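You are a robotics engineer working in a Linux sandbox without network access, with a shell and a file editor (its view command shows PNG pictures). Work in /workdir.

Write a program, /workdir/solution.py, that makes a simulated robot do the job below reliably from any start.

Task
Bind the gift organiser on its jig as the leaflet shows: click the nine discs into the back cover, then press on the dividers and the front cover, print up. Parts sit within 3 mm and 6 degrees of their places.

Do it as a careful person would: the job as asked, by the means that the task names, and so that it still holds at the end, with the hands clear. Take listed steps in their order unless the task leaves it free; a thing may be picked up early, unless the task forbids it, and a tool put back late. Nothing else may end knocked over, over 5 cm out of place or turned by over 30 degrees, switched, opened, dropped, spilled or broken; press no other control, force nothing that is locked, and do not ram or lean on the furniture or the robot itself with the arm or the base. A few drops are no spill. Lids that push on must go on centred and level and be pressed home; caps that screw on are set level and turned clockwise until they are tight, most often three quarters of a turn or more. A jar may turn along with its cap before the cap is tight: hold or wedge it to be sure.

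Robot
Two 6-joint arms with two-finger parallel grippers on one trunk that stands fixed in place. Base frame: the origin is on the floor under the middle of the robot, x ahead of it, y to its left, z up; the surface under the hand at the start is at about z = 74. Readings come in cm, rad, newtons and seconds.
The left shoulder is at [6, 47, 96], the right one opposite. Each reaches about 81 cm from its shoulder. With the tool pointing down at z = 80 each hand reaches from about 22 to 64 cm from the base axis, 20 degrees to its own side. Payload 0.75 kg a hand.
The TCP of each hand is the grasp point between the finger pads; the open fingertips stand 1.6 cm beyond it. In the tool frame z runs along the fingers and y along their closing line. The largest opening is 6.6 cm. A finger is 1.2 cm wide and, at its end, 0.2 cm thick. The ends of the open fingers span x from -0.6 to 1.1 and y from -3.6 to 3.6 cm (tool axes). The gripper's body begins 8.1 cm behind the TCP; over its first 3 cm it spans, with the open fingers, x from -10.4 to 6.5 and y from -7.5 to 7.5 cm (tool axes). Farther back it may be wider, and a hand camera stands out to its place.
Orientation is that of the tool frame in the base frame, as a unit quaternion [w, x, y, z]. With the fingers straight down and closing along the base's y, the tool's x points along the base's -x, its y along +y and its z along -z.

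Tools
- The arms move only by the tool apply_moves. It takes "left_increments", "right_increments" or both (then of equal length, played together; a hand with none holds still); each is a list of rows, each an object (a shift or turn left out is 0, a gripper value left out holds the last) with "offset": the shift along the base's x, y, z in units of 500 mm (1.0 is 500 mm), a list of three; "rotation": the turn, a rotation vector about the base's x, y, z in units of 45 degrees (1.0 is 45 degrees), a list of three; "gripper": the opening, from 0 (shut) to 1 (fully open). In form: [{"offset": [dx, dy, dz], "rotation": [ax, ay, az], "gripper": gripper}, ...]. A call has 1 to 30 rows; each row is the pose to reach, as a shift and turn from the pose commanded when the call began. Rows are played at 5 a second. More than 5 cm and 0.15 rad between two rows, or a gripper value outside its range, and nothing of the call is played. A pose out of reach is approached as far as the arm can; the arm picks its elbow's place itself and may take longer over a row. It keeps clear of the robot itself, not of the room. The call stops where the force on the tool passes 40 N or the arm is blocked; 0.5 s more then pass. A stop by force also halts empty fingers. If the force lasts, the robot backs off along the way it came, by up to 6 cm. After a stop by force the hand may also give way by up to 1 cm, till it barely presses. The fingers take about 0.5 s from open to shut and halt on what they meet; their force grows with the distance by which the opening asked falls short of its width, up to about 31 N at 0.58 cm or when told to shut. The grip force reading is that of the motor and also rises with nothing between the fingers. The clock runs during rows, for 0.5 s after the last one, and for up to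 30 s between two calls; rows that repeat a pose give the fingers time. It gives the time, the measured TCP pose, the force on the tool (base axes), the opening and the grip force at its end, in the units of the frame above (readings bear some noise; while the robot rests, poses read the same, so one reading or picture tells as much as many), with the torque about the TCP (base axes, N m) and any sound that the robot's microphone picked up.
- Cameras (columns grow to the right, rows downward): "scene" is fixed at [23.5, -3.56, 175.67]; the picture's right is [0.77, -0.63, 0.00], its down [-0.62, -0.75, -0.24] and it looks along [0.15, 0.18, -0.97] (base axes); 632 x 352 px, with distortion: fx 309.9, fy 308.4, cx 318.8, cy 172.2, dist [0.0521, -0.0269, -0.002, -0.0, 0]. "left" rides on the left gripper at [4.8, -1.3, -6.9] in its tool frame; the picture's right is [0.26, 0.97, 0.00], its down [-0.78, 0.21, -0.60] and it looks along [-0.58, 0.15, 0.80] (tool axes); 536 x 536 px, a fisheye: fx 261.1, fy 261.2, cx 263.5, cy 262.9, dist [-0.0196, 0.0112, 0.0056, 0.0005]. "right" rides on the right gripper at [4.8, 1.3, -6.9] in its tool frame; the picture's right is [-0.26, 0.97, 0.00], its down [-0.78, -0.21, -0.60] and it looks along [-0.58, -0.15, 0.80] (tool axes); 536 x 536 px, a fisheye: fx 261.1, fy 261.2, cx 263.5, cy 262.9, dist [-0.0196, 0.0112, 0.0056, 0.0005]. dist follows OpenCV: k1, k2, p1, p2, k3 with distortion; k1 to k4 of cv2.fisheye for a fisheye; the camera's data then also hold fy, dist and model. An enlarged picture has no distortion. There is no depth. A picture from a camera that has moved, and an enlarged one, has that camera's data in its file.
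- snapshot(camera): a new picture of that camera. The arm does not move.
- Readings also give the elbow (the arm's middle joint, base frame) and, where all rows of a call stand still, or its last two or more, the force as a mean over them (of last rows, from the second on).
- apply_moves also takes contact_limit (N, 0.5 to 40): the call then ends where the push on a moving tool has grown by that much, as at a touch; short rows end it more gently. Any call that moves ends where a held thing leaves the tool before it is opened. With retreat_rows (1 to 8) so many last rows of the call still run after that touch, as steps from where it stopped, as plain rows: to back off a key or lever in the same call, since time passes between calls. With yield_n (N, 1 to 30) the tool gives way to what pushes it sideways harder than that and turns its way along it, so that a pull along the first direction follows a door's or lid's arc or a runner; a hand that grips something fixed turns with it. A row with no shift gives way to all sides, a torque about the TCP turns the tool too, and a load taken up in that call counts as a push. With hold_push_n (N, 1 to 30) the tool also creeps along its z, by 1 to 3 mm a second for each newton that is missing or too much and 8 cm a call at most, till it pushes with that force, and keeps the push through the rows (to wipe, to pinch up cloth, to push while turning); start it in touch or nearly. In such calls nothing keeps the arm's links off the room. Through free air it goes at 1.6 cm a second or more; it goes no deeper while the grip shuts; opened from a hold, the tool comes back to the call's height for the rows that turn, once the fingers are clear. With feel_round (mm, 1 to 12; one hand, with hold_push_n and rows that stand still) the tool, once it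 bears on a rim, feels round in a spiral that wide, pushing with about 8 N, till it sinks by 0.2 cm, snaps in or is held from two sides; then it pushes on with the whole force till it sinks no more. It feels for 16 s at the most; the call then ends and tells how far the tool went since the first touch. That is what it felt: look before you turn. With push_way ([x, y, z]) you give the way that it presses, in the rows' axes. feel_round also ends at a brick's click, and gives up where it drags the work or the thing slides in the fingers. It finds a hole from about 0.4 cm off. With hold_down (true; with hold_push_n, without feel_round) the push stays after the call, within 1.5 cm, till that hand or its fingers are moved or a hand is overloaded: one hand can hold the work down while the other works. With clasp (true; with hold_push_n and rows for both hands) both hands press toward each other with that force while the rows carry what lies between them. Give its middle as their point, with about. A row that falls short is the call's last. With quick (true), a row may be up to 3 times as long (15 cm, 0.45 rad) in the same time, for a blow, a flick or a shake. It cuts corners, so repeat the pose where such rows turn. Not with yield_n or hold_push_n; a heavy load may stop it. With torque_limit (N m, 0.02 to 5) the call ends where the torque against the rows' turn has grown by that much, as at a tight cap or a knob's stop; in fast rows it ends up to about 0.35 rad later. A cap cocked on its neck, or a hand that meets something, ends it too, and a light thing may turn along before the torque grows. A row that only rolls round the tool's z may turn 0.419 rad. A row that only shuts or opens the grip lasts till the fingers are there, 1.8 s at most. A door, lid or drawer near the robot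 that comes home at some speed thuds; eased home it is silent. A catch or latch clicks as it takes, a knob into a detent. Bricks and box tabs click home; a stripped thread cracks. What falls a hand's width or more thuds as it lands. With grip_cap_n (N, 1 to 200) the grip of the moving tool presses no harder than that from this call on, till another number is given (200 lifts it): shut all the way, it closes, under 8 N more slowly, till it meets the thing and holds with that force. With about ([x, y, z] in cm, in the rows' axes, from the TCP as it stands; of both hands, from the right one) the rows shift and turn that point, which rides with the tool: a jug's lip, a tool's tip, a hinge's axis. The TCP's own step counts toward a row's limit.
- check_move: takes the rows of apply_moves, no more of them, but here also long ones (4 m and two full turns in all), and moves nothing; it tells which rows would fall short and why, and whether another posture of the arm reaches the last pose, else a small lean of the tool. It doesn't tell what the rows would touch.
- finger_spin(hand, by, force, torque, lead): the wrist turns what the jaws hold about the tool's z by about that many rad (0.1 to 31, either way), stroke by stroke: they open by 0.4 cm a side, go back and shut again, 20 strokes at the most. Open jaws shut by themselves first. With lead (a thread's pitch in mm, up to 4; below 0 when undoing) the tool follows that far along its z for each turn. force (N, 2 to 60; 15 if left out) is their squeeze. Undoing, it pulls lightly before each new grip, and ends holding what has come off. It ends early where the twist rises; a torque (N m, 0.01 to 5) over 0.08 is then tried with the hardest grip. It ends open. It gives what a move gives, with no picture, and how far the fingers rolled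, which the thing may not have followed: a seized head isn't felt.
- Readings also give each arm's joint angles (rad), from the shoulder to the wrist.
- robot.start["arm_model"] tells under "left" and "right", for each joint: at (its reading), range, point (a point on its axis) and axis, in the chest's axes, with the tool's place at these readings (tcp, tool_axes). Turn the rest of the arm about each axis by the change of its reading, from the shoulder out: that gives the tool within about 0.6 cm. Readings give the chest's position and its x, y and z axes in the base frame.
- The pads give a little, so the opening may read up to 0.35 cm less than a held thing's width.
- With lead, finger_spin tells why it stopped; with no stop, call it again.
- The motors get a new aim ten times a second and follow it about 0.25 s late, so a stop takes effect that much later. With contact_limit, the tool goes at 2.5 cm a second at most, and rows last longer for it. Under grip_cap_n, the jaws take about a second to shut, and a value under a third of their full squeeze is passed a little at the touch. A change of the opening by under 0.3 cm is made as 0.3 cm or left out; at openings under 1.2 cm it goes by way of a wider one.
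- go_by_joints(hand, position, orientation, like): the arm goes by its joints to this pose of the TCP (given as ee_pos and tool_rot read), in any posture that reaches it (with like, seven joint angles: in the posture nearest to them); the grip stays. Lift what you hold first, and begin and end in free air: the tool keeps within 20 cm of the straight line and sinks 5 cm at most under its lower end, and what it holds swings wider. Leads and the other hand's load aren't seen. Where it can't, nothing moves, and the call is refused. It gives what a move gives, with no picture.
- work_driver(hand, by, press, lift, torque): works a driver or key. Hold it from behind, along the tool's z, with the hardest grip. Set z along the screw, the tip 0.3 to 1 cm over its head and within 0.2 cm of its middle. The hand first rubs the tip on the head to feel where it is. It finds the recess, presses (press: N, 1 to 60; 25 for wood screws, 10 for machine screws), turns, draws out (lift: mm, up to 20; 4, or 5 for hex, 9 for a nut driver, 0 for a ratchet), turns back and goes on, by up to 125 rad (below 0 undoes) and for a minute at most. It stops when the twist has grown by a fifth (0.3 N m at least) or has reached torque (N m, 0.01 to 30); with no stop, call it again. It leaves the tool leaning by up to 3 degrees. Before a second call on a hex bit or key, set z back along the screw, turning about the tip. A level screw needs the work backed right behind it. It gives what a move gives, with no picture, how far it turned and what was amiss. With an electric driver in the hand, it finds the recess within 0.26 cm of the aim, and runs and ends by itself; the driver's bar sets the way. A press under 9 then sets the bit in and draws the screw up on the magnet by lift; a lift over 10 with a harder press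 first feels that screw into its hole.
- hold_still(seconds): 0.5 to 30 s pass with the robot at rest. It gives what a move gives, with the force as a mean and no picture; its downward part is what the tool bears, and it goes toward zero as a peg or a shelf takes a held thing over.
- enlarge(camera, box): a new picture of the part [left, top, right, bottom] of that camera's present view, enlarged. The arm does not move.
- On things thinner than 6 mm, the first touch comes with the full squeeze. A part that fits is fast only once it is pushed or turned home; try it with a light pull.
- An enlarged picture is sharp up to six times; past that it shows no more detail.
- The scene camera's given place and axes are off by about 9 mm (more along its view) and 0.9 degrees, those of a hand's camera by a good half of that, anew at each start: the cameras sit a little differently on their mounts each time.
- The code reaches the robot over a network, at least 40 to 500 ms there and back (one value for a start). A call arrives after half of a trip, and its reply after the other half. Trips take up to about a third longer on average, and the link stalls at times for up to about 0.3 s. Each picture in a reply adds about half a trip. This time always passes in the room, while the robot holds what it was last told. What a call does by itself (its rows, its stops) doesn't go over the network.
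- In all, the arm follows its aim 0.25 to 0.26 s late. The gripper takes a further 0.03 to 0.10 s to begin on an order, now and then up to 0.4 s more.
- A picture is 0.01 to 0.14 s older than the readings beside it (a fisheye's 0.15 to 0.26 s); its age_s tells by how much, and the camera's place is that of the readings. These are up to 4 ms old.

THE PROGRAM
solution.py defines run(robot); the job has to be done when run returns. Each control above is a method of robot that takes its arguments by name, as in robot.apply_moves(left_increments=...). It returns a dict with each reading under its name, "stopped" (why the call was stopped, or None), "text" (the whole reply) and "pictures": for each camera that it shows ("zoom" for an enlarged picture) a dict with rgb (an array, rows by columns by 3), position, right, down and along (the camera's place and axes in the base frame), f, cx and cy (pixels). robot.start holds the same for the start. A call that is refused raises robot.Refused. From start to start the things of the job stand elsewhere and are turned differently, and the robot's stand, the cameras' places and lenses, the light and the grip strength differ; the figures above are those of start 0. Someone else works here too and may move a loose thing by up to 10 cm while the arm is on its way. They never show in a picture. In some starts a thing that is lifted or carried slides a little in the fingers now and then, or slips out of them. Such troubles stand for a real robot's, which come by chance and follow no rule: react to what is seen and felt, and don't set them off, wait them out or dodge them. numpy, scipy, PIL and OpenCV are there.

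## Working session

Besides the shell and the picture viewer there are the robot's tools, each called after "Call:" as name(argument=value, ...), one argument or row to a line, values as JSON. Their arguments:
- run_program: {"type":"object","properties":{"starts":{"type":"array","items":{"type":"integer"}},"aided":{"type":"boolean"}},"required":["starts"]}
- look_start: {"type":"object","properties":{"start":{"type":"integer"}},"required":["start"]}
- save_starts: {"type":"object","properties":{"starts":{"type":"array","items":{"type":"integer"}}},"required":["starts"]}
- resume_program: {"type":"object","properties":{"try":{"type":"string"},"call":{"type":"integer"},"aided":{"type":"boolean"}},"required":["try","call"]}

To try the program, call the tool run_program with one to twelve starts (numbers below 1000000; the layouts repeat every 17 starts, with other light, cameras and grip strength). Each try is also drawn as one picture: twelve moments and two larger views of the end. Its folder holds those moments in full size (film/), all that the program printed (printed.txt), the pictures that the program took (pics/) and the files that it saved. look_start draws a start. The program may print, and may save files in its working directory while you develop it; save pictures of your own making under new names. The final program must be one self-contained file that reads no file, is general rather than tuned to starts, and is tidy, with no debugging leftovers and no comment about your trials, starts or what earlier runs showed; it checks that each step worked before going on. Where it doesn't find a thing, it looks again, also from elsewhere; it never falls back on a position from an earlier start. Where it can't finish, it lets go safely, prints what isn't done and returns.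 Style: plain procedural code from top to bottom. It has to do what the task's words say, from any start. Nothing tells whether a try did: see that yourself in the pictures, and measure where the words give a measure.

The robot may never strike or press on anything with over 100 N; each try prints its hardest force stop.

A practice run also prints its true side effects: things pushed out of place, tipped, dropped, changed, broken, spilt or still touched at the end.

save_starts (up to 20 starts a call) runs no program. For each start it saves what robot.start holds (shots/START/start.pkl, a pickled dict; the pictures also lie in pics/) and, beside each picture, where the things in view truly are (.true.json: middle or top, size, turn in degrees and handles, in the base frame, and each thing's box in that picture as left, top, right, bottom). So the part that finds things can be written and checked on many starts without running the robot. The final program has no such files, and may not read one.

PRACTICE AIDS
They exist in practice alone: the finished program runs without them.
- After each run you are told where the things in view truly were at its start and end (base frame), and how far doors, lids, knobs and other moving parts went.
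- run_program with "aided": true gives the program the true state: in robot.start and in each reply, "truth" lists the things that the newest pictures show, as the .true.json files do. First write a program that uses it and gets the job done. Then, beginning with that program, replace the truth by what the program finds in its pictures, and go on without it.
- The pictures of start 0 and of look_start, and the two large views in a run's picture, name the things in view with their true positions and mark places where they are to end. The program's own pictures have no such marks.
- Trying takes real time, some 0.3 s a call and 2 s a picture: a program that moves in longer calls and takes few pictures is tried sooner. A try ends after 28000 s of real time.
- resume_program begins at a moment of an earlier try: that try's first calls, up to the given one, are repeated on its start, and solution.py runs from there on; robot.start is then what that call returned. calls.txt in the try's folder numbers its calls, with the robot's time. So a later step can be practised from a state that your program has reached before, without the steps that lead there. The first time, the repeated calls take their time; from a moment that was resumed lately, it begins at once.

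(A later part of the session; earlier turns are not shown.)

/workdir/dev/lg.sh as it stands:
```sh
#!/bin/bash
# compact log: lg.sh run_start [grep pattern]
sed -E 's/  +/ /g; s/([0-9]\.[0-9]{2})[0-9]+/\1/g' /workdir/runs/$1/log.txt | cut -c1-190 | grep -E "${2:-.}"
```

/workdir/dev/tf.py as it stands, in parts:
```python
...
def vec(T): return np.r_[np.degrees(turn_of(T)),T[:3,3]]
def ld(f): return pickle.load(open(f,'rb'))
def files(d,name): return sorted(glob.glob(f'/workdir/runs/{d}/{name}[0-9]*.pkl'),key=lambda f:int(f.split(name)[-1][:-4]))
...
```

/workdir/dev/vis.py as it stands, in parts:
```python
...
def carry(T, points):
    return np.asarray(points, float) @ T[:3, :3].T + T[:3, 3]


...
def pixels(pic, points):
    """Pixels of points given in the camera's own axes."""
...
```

```bash
cd /workdir/dev; cat tf.py; ls ../runs/049_start200 | head -30; ls ../runs/049_start200/pics | tail -5; grep -n "" ../runs/049_start200/calls.txt | sed -n '300,345p' | cut -c1-130
```

```text
import sys,time
src=''.join(open(f).read() for f in ['vis.py','vis2.py','mot.py','discs.py','sheets.py','fallen.py','lay.py'])
exec(src)
import pickle,glob
np.set_printoptions(precision=2,suppress=True,linewidth=170)
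def P(*a): pass
def save(*a): pass
def vec(T): return np.r_[np.degrees(turn_of(T)),T[:3,3]]
def ld(f): return pickle.load(open(f,'rb'))
def files(d,name): return sorted(glob.glob(f'/workdir/runs/{d}/{name}[0-9]*.pkl'),key=lambda f:int(f.split(name)[-1][:-4]))
def light_of(d):
    zoom,eye,sorter=ld(f'/workdir/runs/{d}/names0.pkl')
    strip = lattice(span(10.5, 0.2), [-17.72], [0.35])
    return np.mean([np.median(np.log(colours(zoom, pixels(zoom, carry(eye @ in_slot(sorter, k), strip)))[:, :3] + 8), 0) - np.log(np.array(TINTS[n])+8).mean(0) for k, n in enumerate(ORDER)], 0)
def draw(views,name,S,box=(130,130,400,400),k=1.5):
    out=[]
    for pic,m in views:
        im=cv2.resize(np.ascontiguousarray(pic['rgb'][...,::-1]),None,fx=k,fy=k,interpolation=cv2.INTER_CUBIC)
        for p in pixels(pic,carry(pic['eye']@S,face_outline(name,0.8)[:,:3])): cv2.circle(im,tuple(int(round(x)) for x in (p+.5)*k-.5),1,(0,255,0),-1)
        mm=cv2.cvtColor(cv2.resize(np.uint8(127+127*m[...,0]),None,fx=k,fy=k),cv2.COLOR_GRAY2BGR)
        b=[int(x*k) for x in box]
        out+=[im[b[1]:b[3],b[0]:b[2]],mm[b[1]:b[3],b[0]:b[2]]]
    return out
def sheet(rows,f='/tmp/a.png'):
    w=max(sum(i.shape[1] for i in r) for r in rows)
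    cv2.imwrite(f,np.vstack([np.pad(np.hstack(r),((0,0),(0,w-sum(i.shape[1] for i in r)),(0,0))) for r in rows]))
if __name__=='__main__':
    rows=[]
    for d,name,slot,sn in (('042_start189','pink',4,11),('042_start192','pink',4,11)):
        state.update(ld(f'/workdir/runs/{d}/state{sn}.pkl')); state['light']=light_of(d); del state['slots'][slot]
        pic=ld(files(d,'sheet')[-1])[0]
        t=time.time(); views=[(pic,sheet_maps(pic,name))]
        S,sc=search_fallen(views,name,slot); print(d,sc,vec(inv(in_slot(state['sorter'],slot))@S),carry(state['jig']@S,[0,-9.5,0]),time.time()-t)
        rows+=draw(views,name,S)
    rows=[rows]
    name,st,tr,ps=ld('/workdir/runs/044_start2/fall0.pkl'); state.update(st); state['light']=light_of('044_start2'); del state['slots'][3]
    t=time.time(); views=[(p,sheet_maps(p,name)) for p in ps[:3]]
    S,sc=search_fallen(views,name,3); print(sc,vec(inv(in_slot(state['sorter'],3))@S),time.time()-t)
    rows.append(draw(views,name,S)[2:])
    r=[]
    for d in ('042_start187','042_start195'):
      r=[]
      for sn,name,slot in ((10,'yellow',0),(12,'purple',1),(13,'blue',2)):
        state.update(ld(f'/workdir/runs/{d}/state{sn}.pkl')); state['light']=light_of(d); del state['slots'][slot]
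        pic=[x[0] for x in map(ld,files(d,'sheet')) if x[3]==name][0]
        views=[(pic,sheet_maps(pic,name))]
        S,sc=search_fallen(views,name,slot); print(d,sc,vec(inv(in_slot(state['sorter'],slot))@S))
        r+=draw(views,name,S,k=1)
      rows.append(r)
    sheet(rows)
calls.txt
corner0.pkl
film
film.png
held0.pkl
held1.pkl
held10.pkl
held11.pkl
held12.pkl
held13.pkl
held14.pkl
held15.pkl
held16.pkl
held17.pkl
held18.pkl
held19.pkl
held2.pkl
held20.pkl
held3.pkl
held4.pkl
held5.pkl
held6.pkl
held7.pkl
held8.pkl
held9.pkl
holder0.pkl
holder1.pkl
holder10.pkl
holder11.pkl
holder12.pkl
533_left.png
545_left.json
545_left.png
556_left.json
556_left.png
300:300 407.7 s snapshot
301:301 409.6 s apply_moves
302:302 414.5 s apply_moves
303:303 414.7 s snapshot
304:304 420.3 s apply_moves
305:305 422.2 s apply_moves
306:306 424.7 s apply_moves
307:307 426.6 s apply_moves
308:308 428.2 s apply_moves
309:309 429.5 s apply_moves
310:310 430.8 s apply_moves
311:311 435.7 s apply_moves
312:312 437.4 s apply_moves
313:313 439.6 s apply_moves
314:314 442.5 s apply_moves
315:315 442.6 s snapshot
316:316 446.4 s apply_moves
317:317 448.2 s apply_moves
318:318 449.9 s apply_moves
319:319 451.2 s apply_moves
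320:320 452.5 s apply_moves
321:321 453.8 s apply_moves
322:322 457.6 s apply_moves
323:323 459.5 s apply_moves
324:324 461.8 s apply_moves
325:325 464.7 s apply_moves
326:326 464.8 s snapshot
327:327 468.4 s apply_moves
328:328 470.3 s apply_moves
329:329 471.9 s apply_moves
330:330 473.2 s apply_moves
331:331 474.5 s apply_moves
332:332 475.8 s apply_moves
333:333 480.6 s apply_moves
334:334 482.7 s apply_moves
335:335 485.0 s apply_moves
336:336 487.9 s apply_moves
337:337 488.0 s snapshot
338:338 491.7 s apply_moves
339:339 493.6 s apply_moves
340:340 495.2 s apply_moves
341:341 496.5 s apply_moves
342:342 497.8 s apply_moves
343:343 499.1 s apply_moves
344:344 503.9 s apply_moves
345:345 505.8 s apply_moves
```

```bash
cd /workdir/dev; cat vis2.py; sed -n 1,400p discs.py
```

```text
# ---------------------------------------------------------------- the sheets
# A sheet's frame: the origin in the middle of its spine; x along the spine, the sheet toward -y, its print toward z.

ORDER = ['green', 'yellow', 'pink', 'purple', 'blue', 'floral']
SLOT_PITCH = 3.0


def sheet_size(name):
    """Half the length of the spine, and the width without the tab."""
    return (12.05, 19.0) if name == 'floral' else (11.75, 18.0)


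def tab_start(name):
    """Where a sheet's tab begins. The tabs step along the free edge in the order of binding."""
    return -11.4 + 4.56 * ORDER.index(name)


def fore_edge(name):
    """The pieces of the edge opposite the spine, as from x, to x and y."""
    half, width = sheet_size(name)
    if name not in ORDER[:5]:
        return [(0.5 - half, half - 0.5, -width)]
    tab = tab_start(name)
    pieces = [(0.5 - half, tab - 0.3, -width), (tab + 0.5, tab + 4.1, -width - 1), (tab + 4.9, half - 0.5, -width)]
    return [p for p in pieces if p[1] > p[0]]


def box_outline(left, right, near, far, contrast, step):
    """A rectangle on a sheet's face, with the change of colour expected toward its inside."""
    parts = [edge((x, near - 0.4, 0.1), (x, far + 0.4, 0.1), (s, 0, 0), contrast, step) for x, s in ((left, 1), (right, -1))]
    parts += [edge((left + 0.4, y, 0.1), (right - 0.4, y, 0.1), (0, s, 0), contrast, step) for y, s in ((near, -1), (far, 1))]
    return np.vstack(parts)


def label_outline(name, step):
    return box_outline(*((-2.55, 3.8, -4.33, -15.6) if name == 'floral' else (-1.5, 2.55, -4.1, -14.65)), BRIGHT, step)


def face_outline(name, step=0.35):
    """A sheet seen from its printed side: its edges and its label, and on the cover the border of the print."""
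    half, width = sheet_size(name)
    if name == 'floral':
        parts = [box_outline(-half, half, 0, -width, BRIGHT, step),
                 box_outline(0.37 - half, half - 0.37, -1.32, 0.37 - width, -BRIGHT, step)]
    else:
        parts = [edge((0.5 - half, 0, 0.1), (half - 0.5, 0, 0.1), (0, 1, 0), ANY, step)]
        parts += [edge((a, y, 0.1), (b, y, 0.1), (0, 1, 0), ANY, step) for a, b, y in fore_edge(name)]
        parts += [edge((s * half, -0.5, 0.1), (s * half, 0.5 - width, 0.1), (1, 0, 0), ANY, step) for s in (-1, 1)]
    return np.vstack(parts + [label_outline(name, step / 2)])


def rim_outline(name, slot, eye, far_end):
    """The cut edges of a sheet that stands in a slot of the sorter, seen from beside and above it."""
    half, width = sheet_size(name)
    middle = -slot * SLOT_PITCH
    toward = np.sign(eye[2] - middle)
    parts = []
    for z, contrast in ((middle - 0.1 * toward, ANY), (middle + 0.1 * toward, BRIGHT)):
        parts.append(edge((-half, -4, z), (-half, 0.5 - width, z), (0, 0, -toward), contrast, 0.5))
        parts += [edge((a, y, z), (b, y, z), (0, 0, -toward), contrast, 0.7) for a, b, y in fore_edge(name)]
    if far_end:
        parts.append(edge((half, -4, middle), (half, 0.5 - width, middle), (1, 0, 0), ANY, 0.7))
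    return np.vstack(parts)


# ---------------------------------------------------------------- finding the jig and the holder

UPRIGHT = rz(-90) @ DOWN
LOOKOUTS = [(42, 20, 102), (42, 34, 102), (50, 26, 100), (34, 26, 102)]


def calibrate(hand):
    """Learn from its open fingers where a hand's camera sits. Tells how clearly they showed at best."""
    pic = state['robot'].snapshot(camera=hand)['pictures'][hand]
    nominal = state['nominal'].setdefault(hand, inv(camera_frame(pic)) @ tool(hand))
    mount, clear = fit_fingers(pic, nominal, opening(hand))
    P('mount', hand, vec(inv(nominal) @ mount), clear)  #D
    if clear >= state['clear'][hand]:
        state['mount'][hand], state['clear'][hand] = mount, clear
    return state['clear'][hand]


def eye_of(C):
    return inv(C)[:3, 3]


def see_jig(reach=0.6, yaws=(0,)):
    """Measure the jig with the left camera. Its axes tell how the hand is truly turned.

    Returns the picture, or None where the jig didn't show clearly."""
    pic, C = look('left')
    J = state['jig']

    def model(T):
        return jig_outline(eye_of(C @ T), state['seated'], not state['bound'])

    shifts = lattice(span(reach, 0.2), span(reach, 0.2), span(0.5, 0.5))
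    found = [best_shift(pic, C @ J @ frame(axes=rz(a)), model(J), shifts) + (a,) for a in yaws]
    step, _, yaw = max(found, key=lambda f: f[1])
    T, on = fit_outline([(pic, C)], model, J, [2, 2, 3, 2, 2, 2], [5, 3, 2, 2], start=J @ frame(axes=rz(yaw)) @ frame(step))
    P('jig', vec(T), on.mean(), on.sum())  #D
    save('jig', (pic, C @ T, list(state['seated']), on, state['mount']['left']))  #D
    if on.mean() < (0.22 if holds_disc() else 0.5):
        return None
    E, p = T[:3, :3].T, tool('left')[:3, 3]
    state['skew']['left'] = E @ state['skew']['left']
    state['jig'] = frame(p + E @ (T[:3, 3] - p))
    P('    =>', state['jig'][:3, 3], 'skew', np.degrees(turn_of(state['skew']['left'])))  #D
    return pic


def find_jig():
    for place in LOOKOUTS:
        go('left', frame(place, UPRIGHT))
        calibrate('left')
        J, match = search_table(*look('left'), JIG_PATTERN, 76.6, 0)
        if match > 0.35:
            go('left', frame(J[:3, 3] + [0, -3, 13], UPRIGHT))
            clear = calibrate('left')
            J, match = search_table(*look('left'), JIG_PATTERN, 76.6, 0)
            state['jig'] = frame(J[:3, 3])
            P('search', vec(J), match)  #D
            if clear > 0.6 and see_jig(1.2, span(8, 2)) and see_jig():
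                return True
    return False


def see_holder(reach):
    """Measure the holder with the left camera. Tells whether it showed within reach of where it was."""
    pic, C = look('left')
    H = frame(np.r_[state['holder'][:2, 3], state['jig'][2, 3] - 0.97], state['holder'][:3, :3])

    def model(T):
        return holder_outline(eye_of(C @ T), state['full'])

    shifts = lattice(span(reach, 0.15), span(reach, 0.15), [0])
    found = [best_shift(pic, C @ H @ frame(axes=rz(a)), model(H), shifts) + (a,) for a in span(4, 2)]
    step, _, yaw = max(found, key=lambda f: f[1])
    start = H @ frame(axes=rz(yaw)) @ frame(step)
    outline = model(start)
    T, on = fit_outline([(pic, C)], outline, H, [0.7, 0.7, 4, 2, 2, 0.3], [6, 4, 3, 2], start=start)
    points = outline[:, :3]
    shown = in_view(pic, pixels(pic, carry(C @ T, points)))
    rim = shown & ((np.abs(points[:, 0]) > 9.9) | (np.abs(points[:, 1]) > 7.9))
    P('holder', vec(T), on[0, shown].mean(), on[0, rim].mean(), shown.mean())  #D
    save('holder', (pic, C @ T, list(state['full']), on))  #D
    if shown.mean() < 0.2 or on[0, shown].mean() < 0.4 or on[0, rim].sum() < 0.35 * rim.sum():
        return False
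    state['holder'] = frame(T[:3, 3], rz(np.degrees(turn_of(T)[2])))
    return True


def find_holder():
    for place in LOOKOUTS[1:] + LOOKOUTS[:1]:
        go('left', as_read('left', frame(place, UPRIGHT)))
        H, match = search_table(*look('left'), HOLDER_PATTERN, 75.6, state['jig'][1, 3] + 9)
        P('search', vec(H), match)  #D
        if match > 0.35:
            state['holder'] = H
            go('left', as_read('left', H @ frame([0, 0, 14], UPRIGHT)))
            if see_holder(2.1):
                return True
    return False


# ---------------------------------------------------------------- the discs

GRASP = frame([0, -0.15, 1.8], UPRIGHT)
SHOULDER = np.array([6, 47])


def leaning(place, least=0):
    """A place in the jig's frame, as a pose for the left hand. At far places it leans, which keeps the elbow bent."""
    place = carry(state['jig'], place)
    return frame(place, rx(-np.clip(3.5 * (np.linalg.norm(place[:2] - SHOULDER) - 54), least, 30)))


def holds_disc():
    return 0.35 < opening('left') < 0.85


def take_disc():
    """Lift the next disc out of the holder. Tells whether the hand then holds it."""
    def goal():
        return as_read('left', state['holder'] @ frame(SEATS[seat]) @ GRASP)

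    seat = state['full'][0]
    go('left', above(goal(), 5), grip=2.2)
    seen = see_holder(0.9)
    if seen:
        come_down('left', goal(), (3.2, 1.9))
        seen = see_holder(0.3)
    if not seen:
        shift('left', [0, 0, 6])
        find_holder()
        return False
    trim('left', above(goal(), height_over('left', goal())), (0.2, 0.2))
    come_down('left', goal(), (0.7, 0))
    trim('left', above(goal(), height_over('left', goal())), (0.15, 0.1))
    P('grasp', vec(inv(goal()) @ tool('left')))  #D
    set_grip('left', 0)
    for height, pace in ((2.5, 0.8), (6, 3.5)):
        if not holds_disc():
            set_grip('left', 2.2)
        go('left', above(goal(), height), pace=pace, rest=0)
    state['full'].remove(seat)
    if not holds_disc():
        state['full'].append(seat)
    return holds_disc()


def held_disc(pic):
    """Where the disc is between the fingers, in the tool's axes."""
    mount, guess = state['mount']['left'], inv(GRASP)

    def model(T):
        outline = disc_outline(np.zeros(3), eye_of(mount @ T), -RADIUS, 0.07)
        return outline[(outline[:, 1] > 0.9) | ((outline[:, 1] < 0) & (np.abs(outline[:, 6]) < 0.6))]

    step, _ = best_shift(pic, mount @ guess, model(guess), lattice(span(0.1, 0.05), span(0.8, 0.1), span(0.8, 0.2)))
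    T, on = fit_outline([(pic, mount)], model, guess, [0.1, 0.3, 0.3, 0.05, 0.4, 0.3], [4, 3, 2], start=guess @ frame(step))
    P('held', vec(inv(guess) @ T), on.mean())  #D
    save('held', (pic, mount @ T, on))  #D
    return frame(T[:3, 3], guess[:3, :3])


def hover_disc(k):
    """Bring the held disc right over pocket k. Returns what the arm has to read with it seated, or None."""
    goal = as_read('left', leaning(POCKETS[k]) @ GRASP)
    go('left', above(goal, 5))
    come_down('left', goal, (3.6, 2.7))
    for _ in range(4):
        pic = holds_disc() and (see_jig() or see_jig(1.2, span(4, 2)))
        if not pic:
            return None
        goal = as_read('left', leaning(POCKETS[k]) @ inv(held_disc(pic)))
        P('hover', gap(goal, tool('left'))[:3])  #D
        if (np.abs(gap(tool('left'), goal)[:3]) < (0.1, 0.25, 1.85)).all():
            break
        come_down('left', goal, (1.6,))
        trim('left', above(goal, height_over('left', goal)), (0.12, 0.04))
    return goal


def seat_disc(k):
    """Lower the held disc into pocket k and press till it clicks. A disc that misses is lifted and tried again."""
    snaps = state['snaps']
    for _ in range(7):
        goal = hover_disc(k)
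        if not holds_disc():
            return False
        if goal is None:
            find_jig_again()
            continue
        sink('left', goal, 1.0)
        sink('left', goal, 0.4)
        P('at', gap(goal, tool('left'))[:3])  #D
        surplus = 0
        for force in (10, 33):
            if state['snaps'] == snaps and (push('left') <= 10 or height_over('left', goal) < 0.6):
                surplus += lean_on('left', force, 0.35)
        if state['snaps'] == snaps and height_over('left', goal) >= 0.6:
            go('left', above(goal, 4), pace=0.8, rest=0)
            continue
        shift('left', [0, 0, surplus + 0.3], pace=0.6, rest=1)
        P('end', gap(goal, tool('left'))[:3])  #D
        set_grip('left', 1.9)
        go('left', above(goal, 2.5), pace=0.8, rest=0)
        go('left', above(goal, 5), rest=0)
        if state['snaps'] == snaps:
            press_at(frame(POCKETS[k] + [0, 0, RADIUS]))
        return state['snaps'] > snaps
    return False


def find_jig_again():
    """Measure the jig afresh from over its middle."""
    go('left', above(tool('left'), 5))
    go('left', as_read('left', state['jig'] @ frame([0, -3, 13], UPRIGHT)))
    see_jig(1.2, span(8, 2))


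def touch_down(T, width, lean=0):
    """Bring the left fingertips, opened by width, to just over a point in the jig's frame."""
    touch = as_read('left', leaning(T[:3, 3], lean) @ frame([0, 0, 1.85], T[:3, :3] @ UPRIGHT))
    go('left', above(touch, 6), grip=width)
    come_down('left', touch, (2.5, 0.7))


def press_at(T):
    """Press on a point in the jig's frame with the shut left fingers till something clicks."""
    touch_down(T, 0)
    shift('left', [0, 0, lean_on('left', 33, 0.45) + 6], pace=2)


def bind_discs():
    """Click a disc into each pocket. Tells whether all nine are in."""
    for _ in range(18):
        k = len(state['seated'])
        if k == len(POCKETS) or not state['full']:
            break
        P('=== DISC', k, state['reply']['clock'])  #D
        save_state()  #D
        if take_disc():
            if seat_disc(k):
                state['seated'].append(k)
            elif holds_disc():
                break
    return len(state['seated']) == len(POCKETS)
```

```bash
cd /workdir/dev; cat > /tmp/v1.py <<'E'
import cv2,numpy as np,glob
d='/workdir/runs/049_start200/pics/'
fs=sorted(glob.glob(d+'*_left.png'))
print([f.split('/')[-1] for f in fs][-26:])
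ims=[cv2.imread(d+n+'_left.png') for n in ('300','303','315')]
ims=[cv2.resize(i[150:480,100:460],None,fx=1.7,fy=1.7,interpolation=cv2.INTER_CUBIC) for i in ims]
cv2.imwrite('/tmp/a.png',np.hstack(ims))
E
python3 /tmp/v1.py
```

```text
['327_left.png', '330_left.png', '333_left.png', '335_left.png', '337_left.png', '339_left.png', '341_left.png', '344_left.png', '358_left.png', '369_left.png', '381_left.png', '393_left.png', '405_left.png', '417_left.png', '429_left.png', '440_left.png', '452_left.png', '464_left.png', '475_left.png', '487_left.png', '499_left.png', '510_left.png', '522_left.png', '533_left.png', '545_left.png', '556_left.png'][ WARN:0@0.032] global loadsave.cpp:275 findDecoder imread_('/workdir/runs/049_start200/pics/303_left.png'): can't open/read file: check file path/integrity
[ WARN:0@0.034] global loadsave.cpp:275 findDecoder imread_('/workdir/runs/049_start200/pics/315_left.png'): can't open/read file: check file path/integrity
Traceback (most recent call last):
  File "/tmp/v1.py", line 6, in <module>
    ims=[cv2.resize(i[150:480,100:460],None,fx=1.7,fy=1.7,interpolation=cv2.INTER_CUBIC) for i in ims]
                    ~^^^^^^^^^^^^^^^^^
TypeError: 'NoneType' object is not subscriptable
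```

```bash
cd /workdir/dev; cat > /tmp/v1.py <<'E'
import os; os.chdir('/workdir/dev')
exec(open('tf.py').read().split("if __name__")[0])
fs=files('049_start200','sheet')
out=[]
for i,f in enumerate(fs):
    pic,eye,S,name,on,guess,spread,pivot=ld(f)
    print(i,name,vec(S),round(on.mean(),2))
ims=[]
for i in (11,12,17):
    pic=ld(fs[i])[0]
    im=np.ascontiguousarray(pic['rgb'][...,::-1])
    ims.append(cv2.resize(im[170:440,130:430],None,fx=2.1,fy=2.1,interpolation=cv2.INTER_CUBIC))
cv2.imwrite('/tmp/a.png',np.hstack(ims))
E
python3 /tmp/v1.py
```

```text
0 None [-91.04   5.95  -6.26   1.08 -29.6   -1.29] 0.94
1 None [-91.05   5.98  -6.28   1.08 -29.6   -1.29] 0.94
2 None [-91.05   5.98  -6.27   1.08 -29.6   -1.29] 0.94
3 yellow [-91.11   6.06  -6.32   1.07 -29.56  -1.25] 0.94
4 yellow [-91.18   6.33  -6.45   1.04 -29.53  -1.25] 0.95
5 green [-79.8    5.28  -7.12   0.23 -36.35  25.94] 0.94
6 green [-59.56  -0.78  -1.41   1.05  -0.81   6.43] 0.8
7 green [-58.56   0.35  -0.21   0.07  -0.69   3.78] 0.84
8 green [-57.75   0.24  -0.22   0.02  -0.58   3.15] 0.89
9 green [-57.69   0.05  -0.19   0.08  -0.37   2.64] 0.94
10 green [-57.99  -0.4    0.02   0.01  -0.42   1.3 ] 0.92
11 green [-57.16  -0.62   0.14   0.    -0.13   1.07] 0.84
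12 green [ 5.82  0.38 -4.44 -0.04 -0.36  2.1 ] 0.97
13 green [ 5.81  0.38 -4.43 -0.04 -0.35  2.1 ] 0.97
14 green [-13.86  -4.64  -2.76  -0.16  -1.     0.51] 0.61
15 green [ 2.6  -1.93 -3.43 -0.26 -0.92  0.64] 0.73
16 green [ 5.87  0.41 -4.44 -0.03 -0.35  2.12] 0.97
17 green [ 0.22  0.59 -3.31 -0.04 -0.95  0.36] 0.94
18 green [ 0.23  0.56 -3.3  -0.05 -0.97  0.36] 0.95
19 green [ 0.24  0.56 -3.41 -0.04 -0.98  0.36] 0.94
20 green [ 0.27  0.51 -3.38 -0.05 -0.97  0.37] 0.94
21 green [ 0.23  0.59 -3.36 -0.05 -0.96  0.36] 0.95
22 green [ 0.25  0.56 -3.43 -0.05 -0.98  0.36] 0.95
23 green [ 0.23  0.56 -3.37 -0.05 -0.97  0.36] 0.94
24 green [ 0.29  0.52 -3.48 -0.05 -0.99  0.36] 0.95
25 green [ 0.23  0.63 -3.48 -0.04 -0.98  0.36] 0.94
26 green [ 0.28  0.54 -3.43 -0.04 -0.98  0.37] 0.94
27 green [ 0.25  0.53 -3.42 -0.05 -0.99  0.36] 0.95
28 green [ 0.22  0.55 -3.37 -0.05 -0.97  0.36] 0.94
29 green [ 0.23  0.52 -3.42 -0.05 -0.98  0.36] 0.95
30 green [ 0.32  0.53 -3.46 -0.05 -0.99  0.38] 0.95
31 green [ 0.27  0.54 -3.39 -0.06 -0.98  0.36] 0.95
32 green [ 0.24  0.55 -3.4  -0.05 -0.98  0.36] 0.94
33 green [ 0.24  0.59 -3.35 -0.04 -0.97  0.36] 0.95
34 green [ 0.24  0.47 -3.37 -0.05 -0.96  0.36] 0.94
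```

View /tmp/a.png

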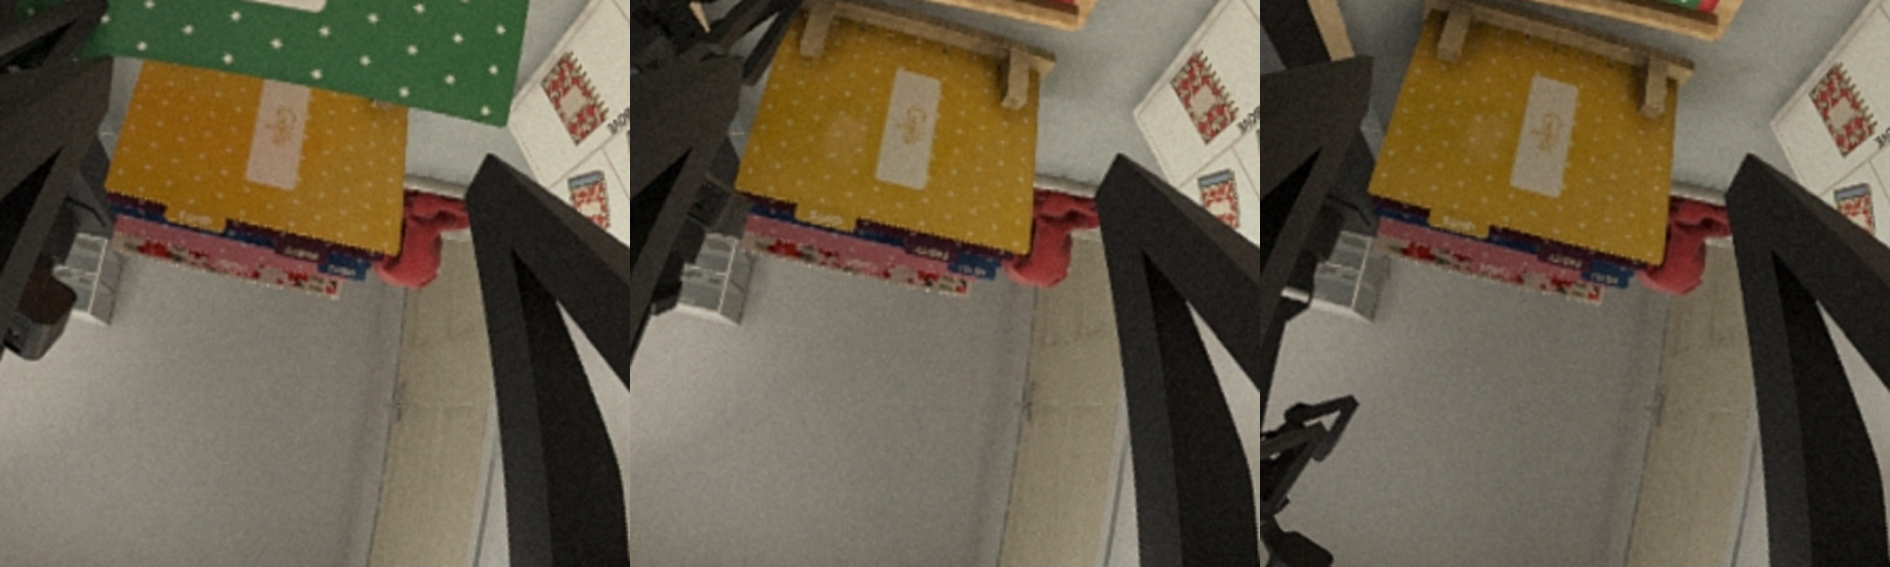

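```bash
cd /workdir/dev; cat > /tmp/v1.py <<'E'
import os; os.chdir('/workdir/dev')
exec(open('tf.py').read().split("if __name__")[0])
fs=files('049_start200','sheet')
ims=[]
for i in (12,17):
    pic,eye=ld(fs[i])[:2]
    im=np.ascontiguousarray(pic['rgb'][...,::-1])
    c=pixels(pic,carry(eye,[(-15,3,0),(15,3,0),(-15,-22,0),(15,-22,0)]))
    a,b=np.maximum(c.min(0),0).astype(int),c.max(0).astype(int)
    print(a,b)
    ims.append(cv2.resize(im[0:200,130:400],None,fx=3.2,fy=3.2,interpolation=cv2.INTER_CUBIC))
cv2.imwrite('/tmp/a.png',np.hstack(ims))
E
python3 /tmp/v1.py
```

```text
[148   9] [425 183]
[152   9] [433 188]
```

View /tmp/a.png

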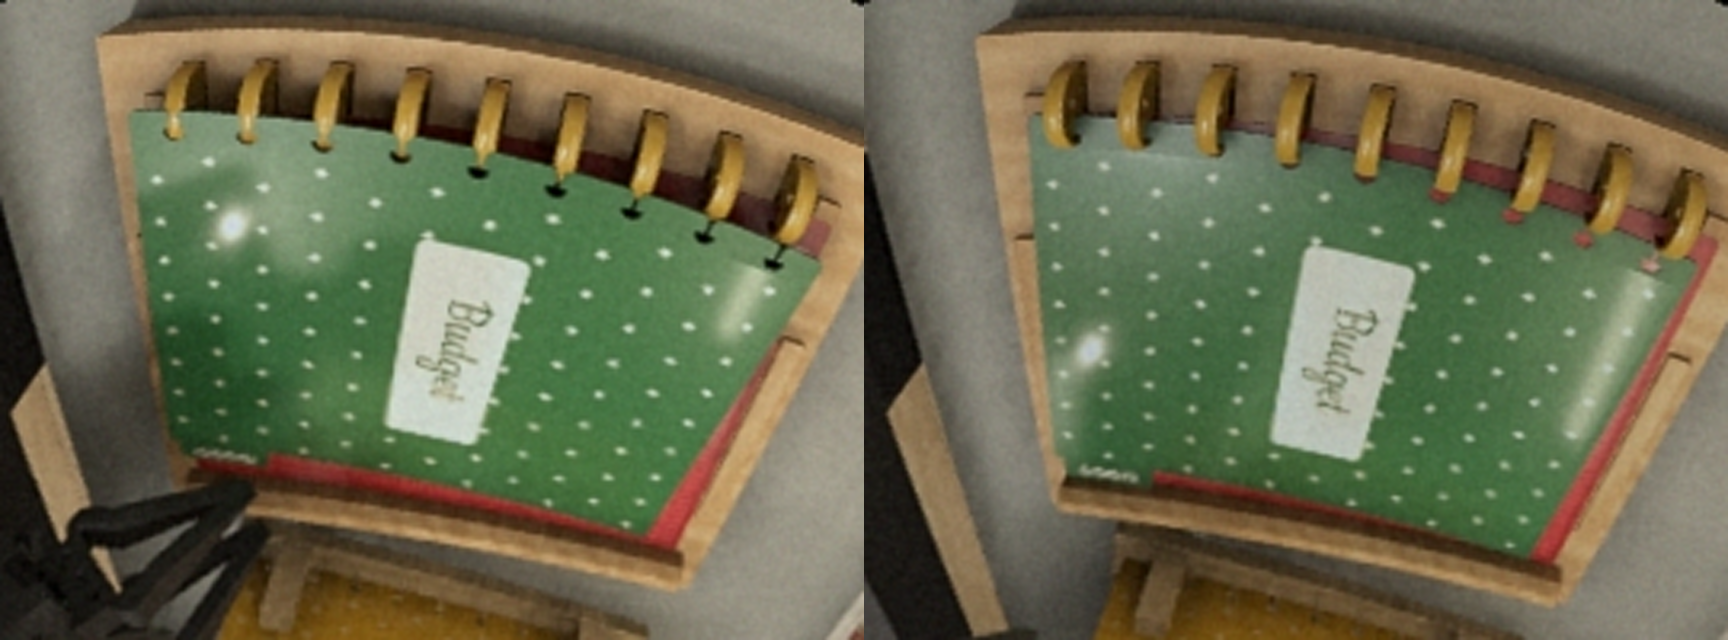

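```bash
cd /workdir/dev; cat > strokes.py <<'E'
import sys,glob,re,numpy as np
def nums(s): return [float(x) for x in re.findall(r'-?\d+\.?\d*(?:e-?\d+)?',s)]
minn=int(sys.argv[1])
for run in sys.argv[2:]:
  for d in sorted(glob.glob(f'/workdir/runs/{run}_start*')):
    L=open(d+'/log.txt').read().split('\n')
    name=None; seq=[]; last=None; on=False
    def flush():
        if name and len(seq)>=minn: print(d.split('/')[-1],name,len(seq)); print('    '+' | '.join(seq))
    prev=''
    for l in L:
        if l.startswith('====='):
            flush(); name=l.split()[1]; seq=[]; on=False; last=None
        elif l.startswith('laid'): on=True
        elif on and (l.startswith('sheet '+name) or l.startswith('flat')):
            v=nums(l[l.index('['):l.index(']')]); 
            sh=nums(l[l.index(']')+1:])[0] if l.startswith('sheet') else 2
            if last is None or sh>=last[1]-0.01: last=(v,sh)
        elif on and re.match(r'\s*\d+\.\d l ',l):
            if last is not None:
                v=last[0]; seq.append('%.0f° %.1f %.1f %.1f%s'%(v[2],v[3],v[4],v[5],'?' if last[1]<0.6 else '')); last=None
                kind=None
            if 'hold_push' in l and seq and seq[-1][-1] not in 'FB':
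                seq[-1]+=' F' if nums(l[l.index('['):])[1]>0 else ' B'
            if 'quick' in l: seq[-1]+=' Q'
    flush()
E
python3 strokes.py 3 049 048 042
```

```text
049_start200 green 19
    -4° -0.0 -0.3 2.1 B | -3° -0.0 -0.9 0.4 B | -3° -0.1 -1.0 0.4 B | -3° -0.0 -1.0 0.4 B | -3° -0.1 -1.0 0.4 B | -3° -0.1 -1.0 0.4 B | -3° -0.1 -1.0 0.4 B | -3° -0.1 -1.0 0.4 B | -3° -0.1 -1.0 0.4 B | -3° -0.0 -1.0 0.4 B | -3° -0.0 -1.0 0.4 B | -3° -0.1 -1.0 0.4 B | -3° -0.1 -1.0 0.4 B | -3° -0.1 -1.0 0.4 B | -3° -0.1 -1.0 0.4 B | -3° -0.1 -1.0 0.4 B | -3° -0.1 -1.0 0.4 B | -3° -0.0 -1.0 0.4 B | -3° -0.1 -1.0 0.4
049_start201 blue 6
    -3° -0.1 -1.9 0.8 | 0° -0.8 -1.8 1.0 B | -0° -0.5 -2.0 1.1 B | 1° -0.1 -3.3 1.0 Q | 1° -0.2 2.7 2.4 B | -0° -0.0 -0.4 1.0
049_start201 floral 17
    1° -0.2 -2.7 1.1 F | 0° -0.3 -1.6 1.1 F | 0° -0.3 -1.6 1.1 B | -0° -0.5 3.0 0.9? | 0° -0.5 -2.9 1.0 B | -0° -0.5 -2.9 1.0 B | -0° -0.3 -3.1 1.1 Q | -0° -0.5 -1.6 1.1 B | 1° -0.5 -3.4 1.0 F | -1° -0.7 -2.2 0.9 B | -1° -0.3 -2.4 1.0 B | -1° -0.0 -3.1 1.1 Q | -0° -0.3 -1.6 1.1 B | 0° -0.4 -3.1 1.0 B | -0° -0.5 -3.0 1.0 B | 0° -0.1 -3.5 0.9 Q | 0° -0.1 -0.4 1.2
049_start204 blue 5
    -0° -0.2 -0.2 0.8? | -1° -0.2 -0.3 0.7? | 0° -0.5 -0.2 1.3? | -1° 0.1 -0.0 1.3? | 0° -0.4 -0.1 1.4?
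049_start205 blue 3
    0° 0.0 -1.7 0.9 | -0° -0.2 -2.4 1.3 F | 0° -0.0 -0.4 1.0
049_start211 blue 3
    0° 0.1 -1.6 1.0 | 1° -0.1 -2.1 1.1 F | -1° -0.0 -0.4 1.0
048_start11 blue 11
    -4° 0.1 -1.1 0.9 | -4° 0.1 -1.3 1.1 B | -4° -0.1 -1.6 1.1 B | -3° 0.5 -3.2 1.1 B | -4° 0.3 -3.2 1.0 B | -3° 0.0 -2.9 1.0 B | -3° 0.2 -2.9 1.0 B | -3° 0.2 -3.1 1.0 B | -3° 0.1 -3.0 1.0 F | -2° 0.0 -2.2 1.0 F | 0° 0.1 -0.5 1.0
048_start8 blue 5
    -0° -0.1 -1.5 1.0 | -0° -0.3 -1.8 0.9 F | 0° -0.6 -1.4 1.3 B | -1° 0.0 -3.0 1.3 Q | 0° 0.0 -0.5 1.0
042_start192 green 11
    -3° 0.1 -1.0 0.3 B | -3° -0.0 -0.9 0.3 B | -3° -0.0 -0.9 0.3 B | -3° -0.0 -0.9 0.3 B | -3° -0.0 -0.9 0.3 B | -3° -0.0 -0.9 0.4 B | -3° -0.0 -0.9 0.3 B | -3° -0.0 -0.9 0.4 B | -3° -0.0 -0.9 0.3 B | -3° -0.1 -1.0 0.3 F | -0° 0.1 -0.5 0.2
```

```bash
cd /workdir/dev; python3 strokes.py 1 049 048 | paste - - | sed -E 's/_start/ /; s/\t +/ /' | cut -c1-100 | sort -k3,3 -s | awk '{ if ($4>1) print; else n[$3]++ } END { for (k in n) print k, "first go:", n[k] }'; ./lg.sh 049_start204 | sed -n '/===== blue/,$p' | grep -vE "^glance|^stage" | sed -n '14,60p'
```

```text
049 201 blue 6 -3° -0.1 -1.9 0.8 | 0° -0.8 -1.8 1.0 B | -0° -0.5 -2.0 1.1 B | 1° -0.1 -3.3 1.0 Q | 1
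049 204 blue 5 -0° -0.2 -0.2 0.8? | -1° -0.2 -0.3 0.7? | 0° -0.5 -0.2 1.3? | -1° 0.1 -0.0 1.3? | 0° 
049 205 blue 3 0° 0.0 -1.7 0.9 | -0° -0.2 -2.4 1.3 F | 0° -0.0 -0.4 1.0
049 211 blue 3 0° 0.1 -1.6 1.0 | 1° -0.1 -2.1 1.1 F | -1° -0.0 -0.4 1.0
048 11 blue 11 -4° 0.1 -1.1 0.9 | -4° 0.1 -1.3 1.1 B | -4° -0.1 -1.6 1.1 B | -3° 0.5 -3.2 1.1 B | -4
048 8 blue 5 -0° -0.1 -1.5 1.0 | -0° -0.3 -1.8 0.9 F | 0° -0.6 -1.4 1.3 B | -1° 0.0 -3.0 1.3 Q | 0° 
049 201 floral 17 1° -0.2 -2.7 1.1 F | 0° -0.3 -1.6 1.1 F | 0° -0.3 -1.6 1.1 B | -0° -0.5 3.0 0.9? |
049 200 green 19 -4° -0.0 -0.3 2.1 B | -3° -0.0 -0.9 0.4 B | -3° -0.1 -1.0 0.4 B | -3° -0.0 -1.0 0.4
048 10 green 2 -2° 0.0 -0.8 0.2 F | -0° -0.0 -0.5 0.2
049 203 pink 2 -3° -0.0 -0.4 1.6 F | -1° -0.1 -0.5 0.6
049 210 pink 2 -2° -0.1 -0.5 1.5 F | -0° -0.0 -0.5 0.6
048 8 pink 2 -2° 0.0 -0.5 1.4 F | -0° -0.0 -0.4 0.6
048 10 purple 2 -2° 0.0 -0.3 1.5 F | -0° 0.0 -0.4 0.8
049 201 yellow 2 -1° 0.0 -0.3 0.8 | -1° 0.0 -0.5 0.4
purple first go: 14
yellow first go: 14
floral first go: 13
pink first go: 12
green first go: 14
blue first go: 9
sheet blue [-89.91 -4.77 4.81 -1.13 -34.64 -1.48] 0.89 [-0. -0.18 0.02 0.01 0.11 0.05]
 651.6 r [0. 0. 0.] 2 g0.0 p [ 35.67 -12.89 91.32] F [-3.5, -4.7, 0.6] w 0.03 33.5 
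 653.1 r [ 0.01 -0.02 4.54] 5 p [ 35.63 -12.96 94.33] F [0.7, 0.8, -7.2] w 0.03 32.7 
 655.1 r [ 0.16 -2.1 18.4 ] 7 p [ 36.25 -14.32 112.84] F [0.6, 1.2, -6.2] w 0.03 32.8 
lifted [-0.08 0.12 -0.2 -0.35 0.72 0.36]
sheet blue [-82.76 -1.37 7.95 -1.65 -34.44 18.77] 0.97 [ 0.41 0.5 3.74 0.12 0.91 -0.64]
in hand [-0.18 -0.9 0.65] [-0.41 -0.5 -3.74]
 657.2 r [-0.79 -0.23 0.51] 4 p [ 35.6 -14.52 113.86] F [6.3, 9.8, 5.0] w 0.03 33.0 
sheet blue [-82.44 -4.49 4.95 -1.13 -34.55 20.7 ] 0.98 [ 0.32 0.09 -0.12 -0.07 -0.38 -0.01]
in hand [-0.11 -0.52 0.66] [-0.55 -0.85 -3.58]
 659.6 r [ 1.38 15.67 -2.07] 6 p [ 36.57 0.41 112.4 ] F [-4.2, -13.3, -5.7] w 0.03 32.9 
 662.0 r [ 0.12 12.75 -15.2 ] 9 p [37.04 13.14 97. ] F [-4.7, -20.1, -0.8] w 0.03 32.8 
sheet blue [-58.5 0.97 2.94 -0.51 -0.31 5.81] 0.81 [-0.51 -0.55 2.91 0.35 0.7 -0.43]
in hand [ 0.01 -0.56 0.3 ] [ 0.39 0.44 -2.9 ]
 664.5 r [-0.43 -0.09 -2.35] 6 p [36.48 13.2 95.09] F [0.9, 3.0, 4.5] w 0.03 33.0 
sheet blue [-57.33 0.04 0.24 -0.26 -0.19 4.38] 0.82 [ 0.17 -0.17 0.08 -0. -0.02 0.01]
in hand [ 0.01 -0.54 0.29] [ 0.38 0.42 -2.95]
 666.8 r [ 0.31 -0.13 -1.09] 5 p [36.57 13.06 94.03] F [0.4, 2.8, 3.9] w 0.03 32.5 
sheet blue [-58.03 -0.14 -0.1 -0.07 -0.51 3.25] 0.84 [ 0.02 -0.06 0.05 -0.01 0.02 0.02]
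in hand [ 0.02 -0.56 0.27] [ 0.39 0.46 -3.05]
 669.1 r [ 0.11 0.05 -1.33] 6 p [36.61 13.23 92.55] F [-1.5, -2.8, 3.9] w 0.03 33.0 
sheet blue [-58.16 -0.16 0.13 -0.08 -0.36 1.72] 0.78 [ 0.03 -0.1 0.02 0.01 0. -0.01]
in hand [ 0.02 -0.56 0.29] [ 0.35 0.57 -3.08]
 671.1 r [ 0.07 -0.11 -0.47] 4 p [36.65 13.13 92.11] F [-0.1, 2.6, 4.2] w 0.03 33.2 
sheet blue [-58.17 -0.25 0.13 -0.03 -0.37 1.2 ] 0.80 [-0.13 -0. 0.1 -0.01 0.13 0.02]
in hand [ 0.02 -0.69 0.26] [ 0.48 0.57 -3.17]
 672.9 r [0. 0. 0.] 2 g1.0 p [36.75 13.02 91.97] F [-1.2, 2.8, 2.9] w 1.02 0.0 
 677.6 r [ 6.5 -7.2 -7.61] 21 g3.8 p [43.14 5.88 84.49] F [-0.9, -0.3, 3.0] w 3.81 0.1 
laid [-0.07 0.07 0.25 -0. -0.06 -0.01]
sheet blue [-5.05 -3.3 -0.41 -0.22 -0.2 0.81] 0.53 [-5.05 -3.3 -0.41 -0.22 0.25 -0.31]
sheet blue [-7.14 -3.5 -0.22 -0.23 -0.25 0.65] 0.49 [ 4.85 -3.46 -0.59 -0.23 0.29 -0.42]
sheet blue [-13.07 -4.21 1.14 -0.33 -0.61 0.36] 0.47 [ 6.92 -4.34 0.39 -0.33 0.11 -0.77]
sheet blue [-2.09 -2.2 0.42 -0.4 -0.15 1.46] 0.51 [-2.09 -2.2 0.42 -0.4 0.3 0.24]
sheet blue [-5.04 -3.34 -0.42 -0.22 -0.2 0.8 ] 0.53 [-4.99 -3.43 1.58 -0.01 -0.02 0.37]
 683.1 r [ 0.27 0.51 23.49] 7 p [ 43.6 6.54 107.62] F [-9.1, -20.7, -7.0] w 3.81 0.1 
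 685.1 r [ -9.35 -15.41 3.71] 7 g6.6 p [ 34.53 -8.26 110.66] F [5.6, 12.0, 3.6] w 6.59 0.0 
 686.4 l [-0.98 0.3 -0.54] 4 g6.6 p [ 45.81 25.43 101.56] F [16.2, -3.5, 3.3] w 6.56 0.1 
watch [-0.59 -0.73 0.07 0.1 0.17 -0.07] 0.70
sheet blue [-1.55 -1.98 0.42 -0.43 -0.13 1.45] 0.52 [-1.55 -1.98 0.42 -0.43 0.32 0.23]
sheet blue [-4.99 -2.84 -0.59 -0.21 -0.26 0.72] 0.54 [-4.94 -2.93 1.41 -0.01 -0.08 0.28]
 690.1 l [-3.4 -1.94 -3.08] 5 g6.6 p [42.36 23.74 98.54] F [14.2, -4.6, 1.7] w 6.56 0.0 
watch [-0.67 -0.7 -0. 0.1 0.14 0.01] 0.70
sheet blue [-0.87 -0.92 0.4 -0.5 -0.21 1.28] 0.56 [-0.87 -0.92 0.4 -0.5 0.24 0.06]
sheet blue [-0.77 -1.02 0.46 -0.52 -0.2 1.3 ] 0.56 [-0.77 -1.02 0.46 -0.15 -0.35 0.2 ]
 693.9 l [ 7.33 -0.32 -1.17] 6 g6.6 p [49.24 23.18 98.37] F [-17.0, 5.1, -4.5] w 6.56 0.1 
watch [-1.59 -0.99 0.03 -0.07 0.51 -0.15] 0.66
sheet blue [-2.82 -2.54 -1.18 0.12 -0.04 1.25] 0.46 [-2.82 -2.54 -1.18 0.12 0.41 0.03]
```

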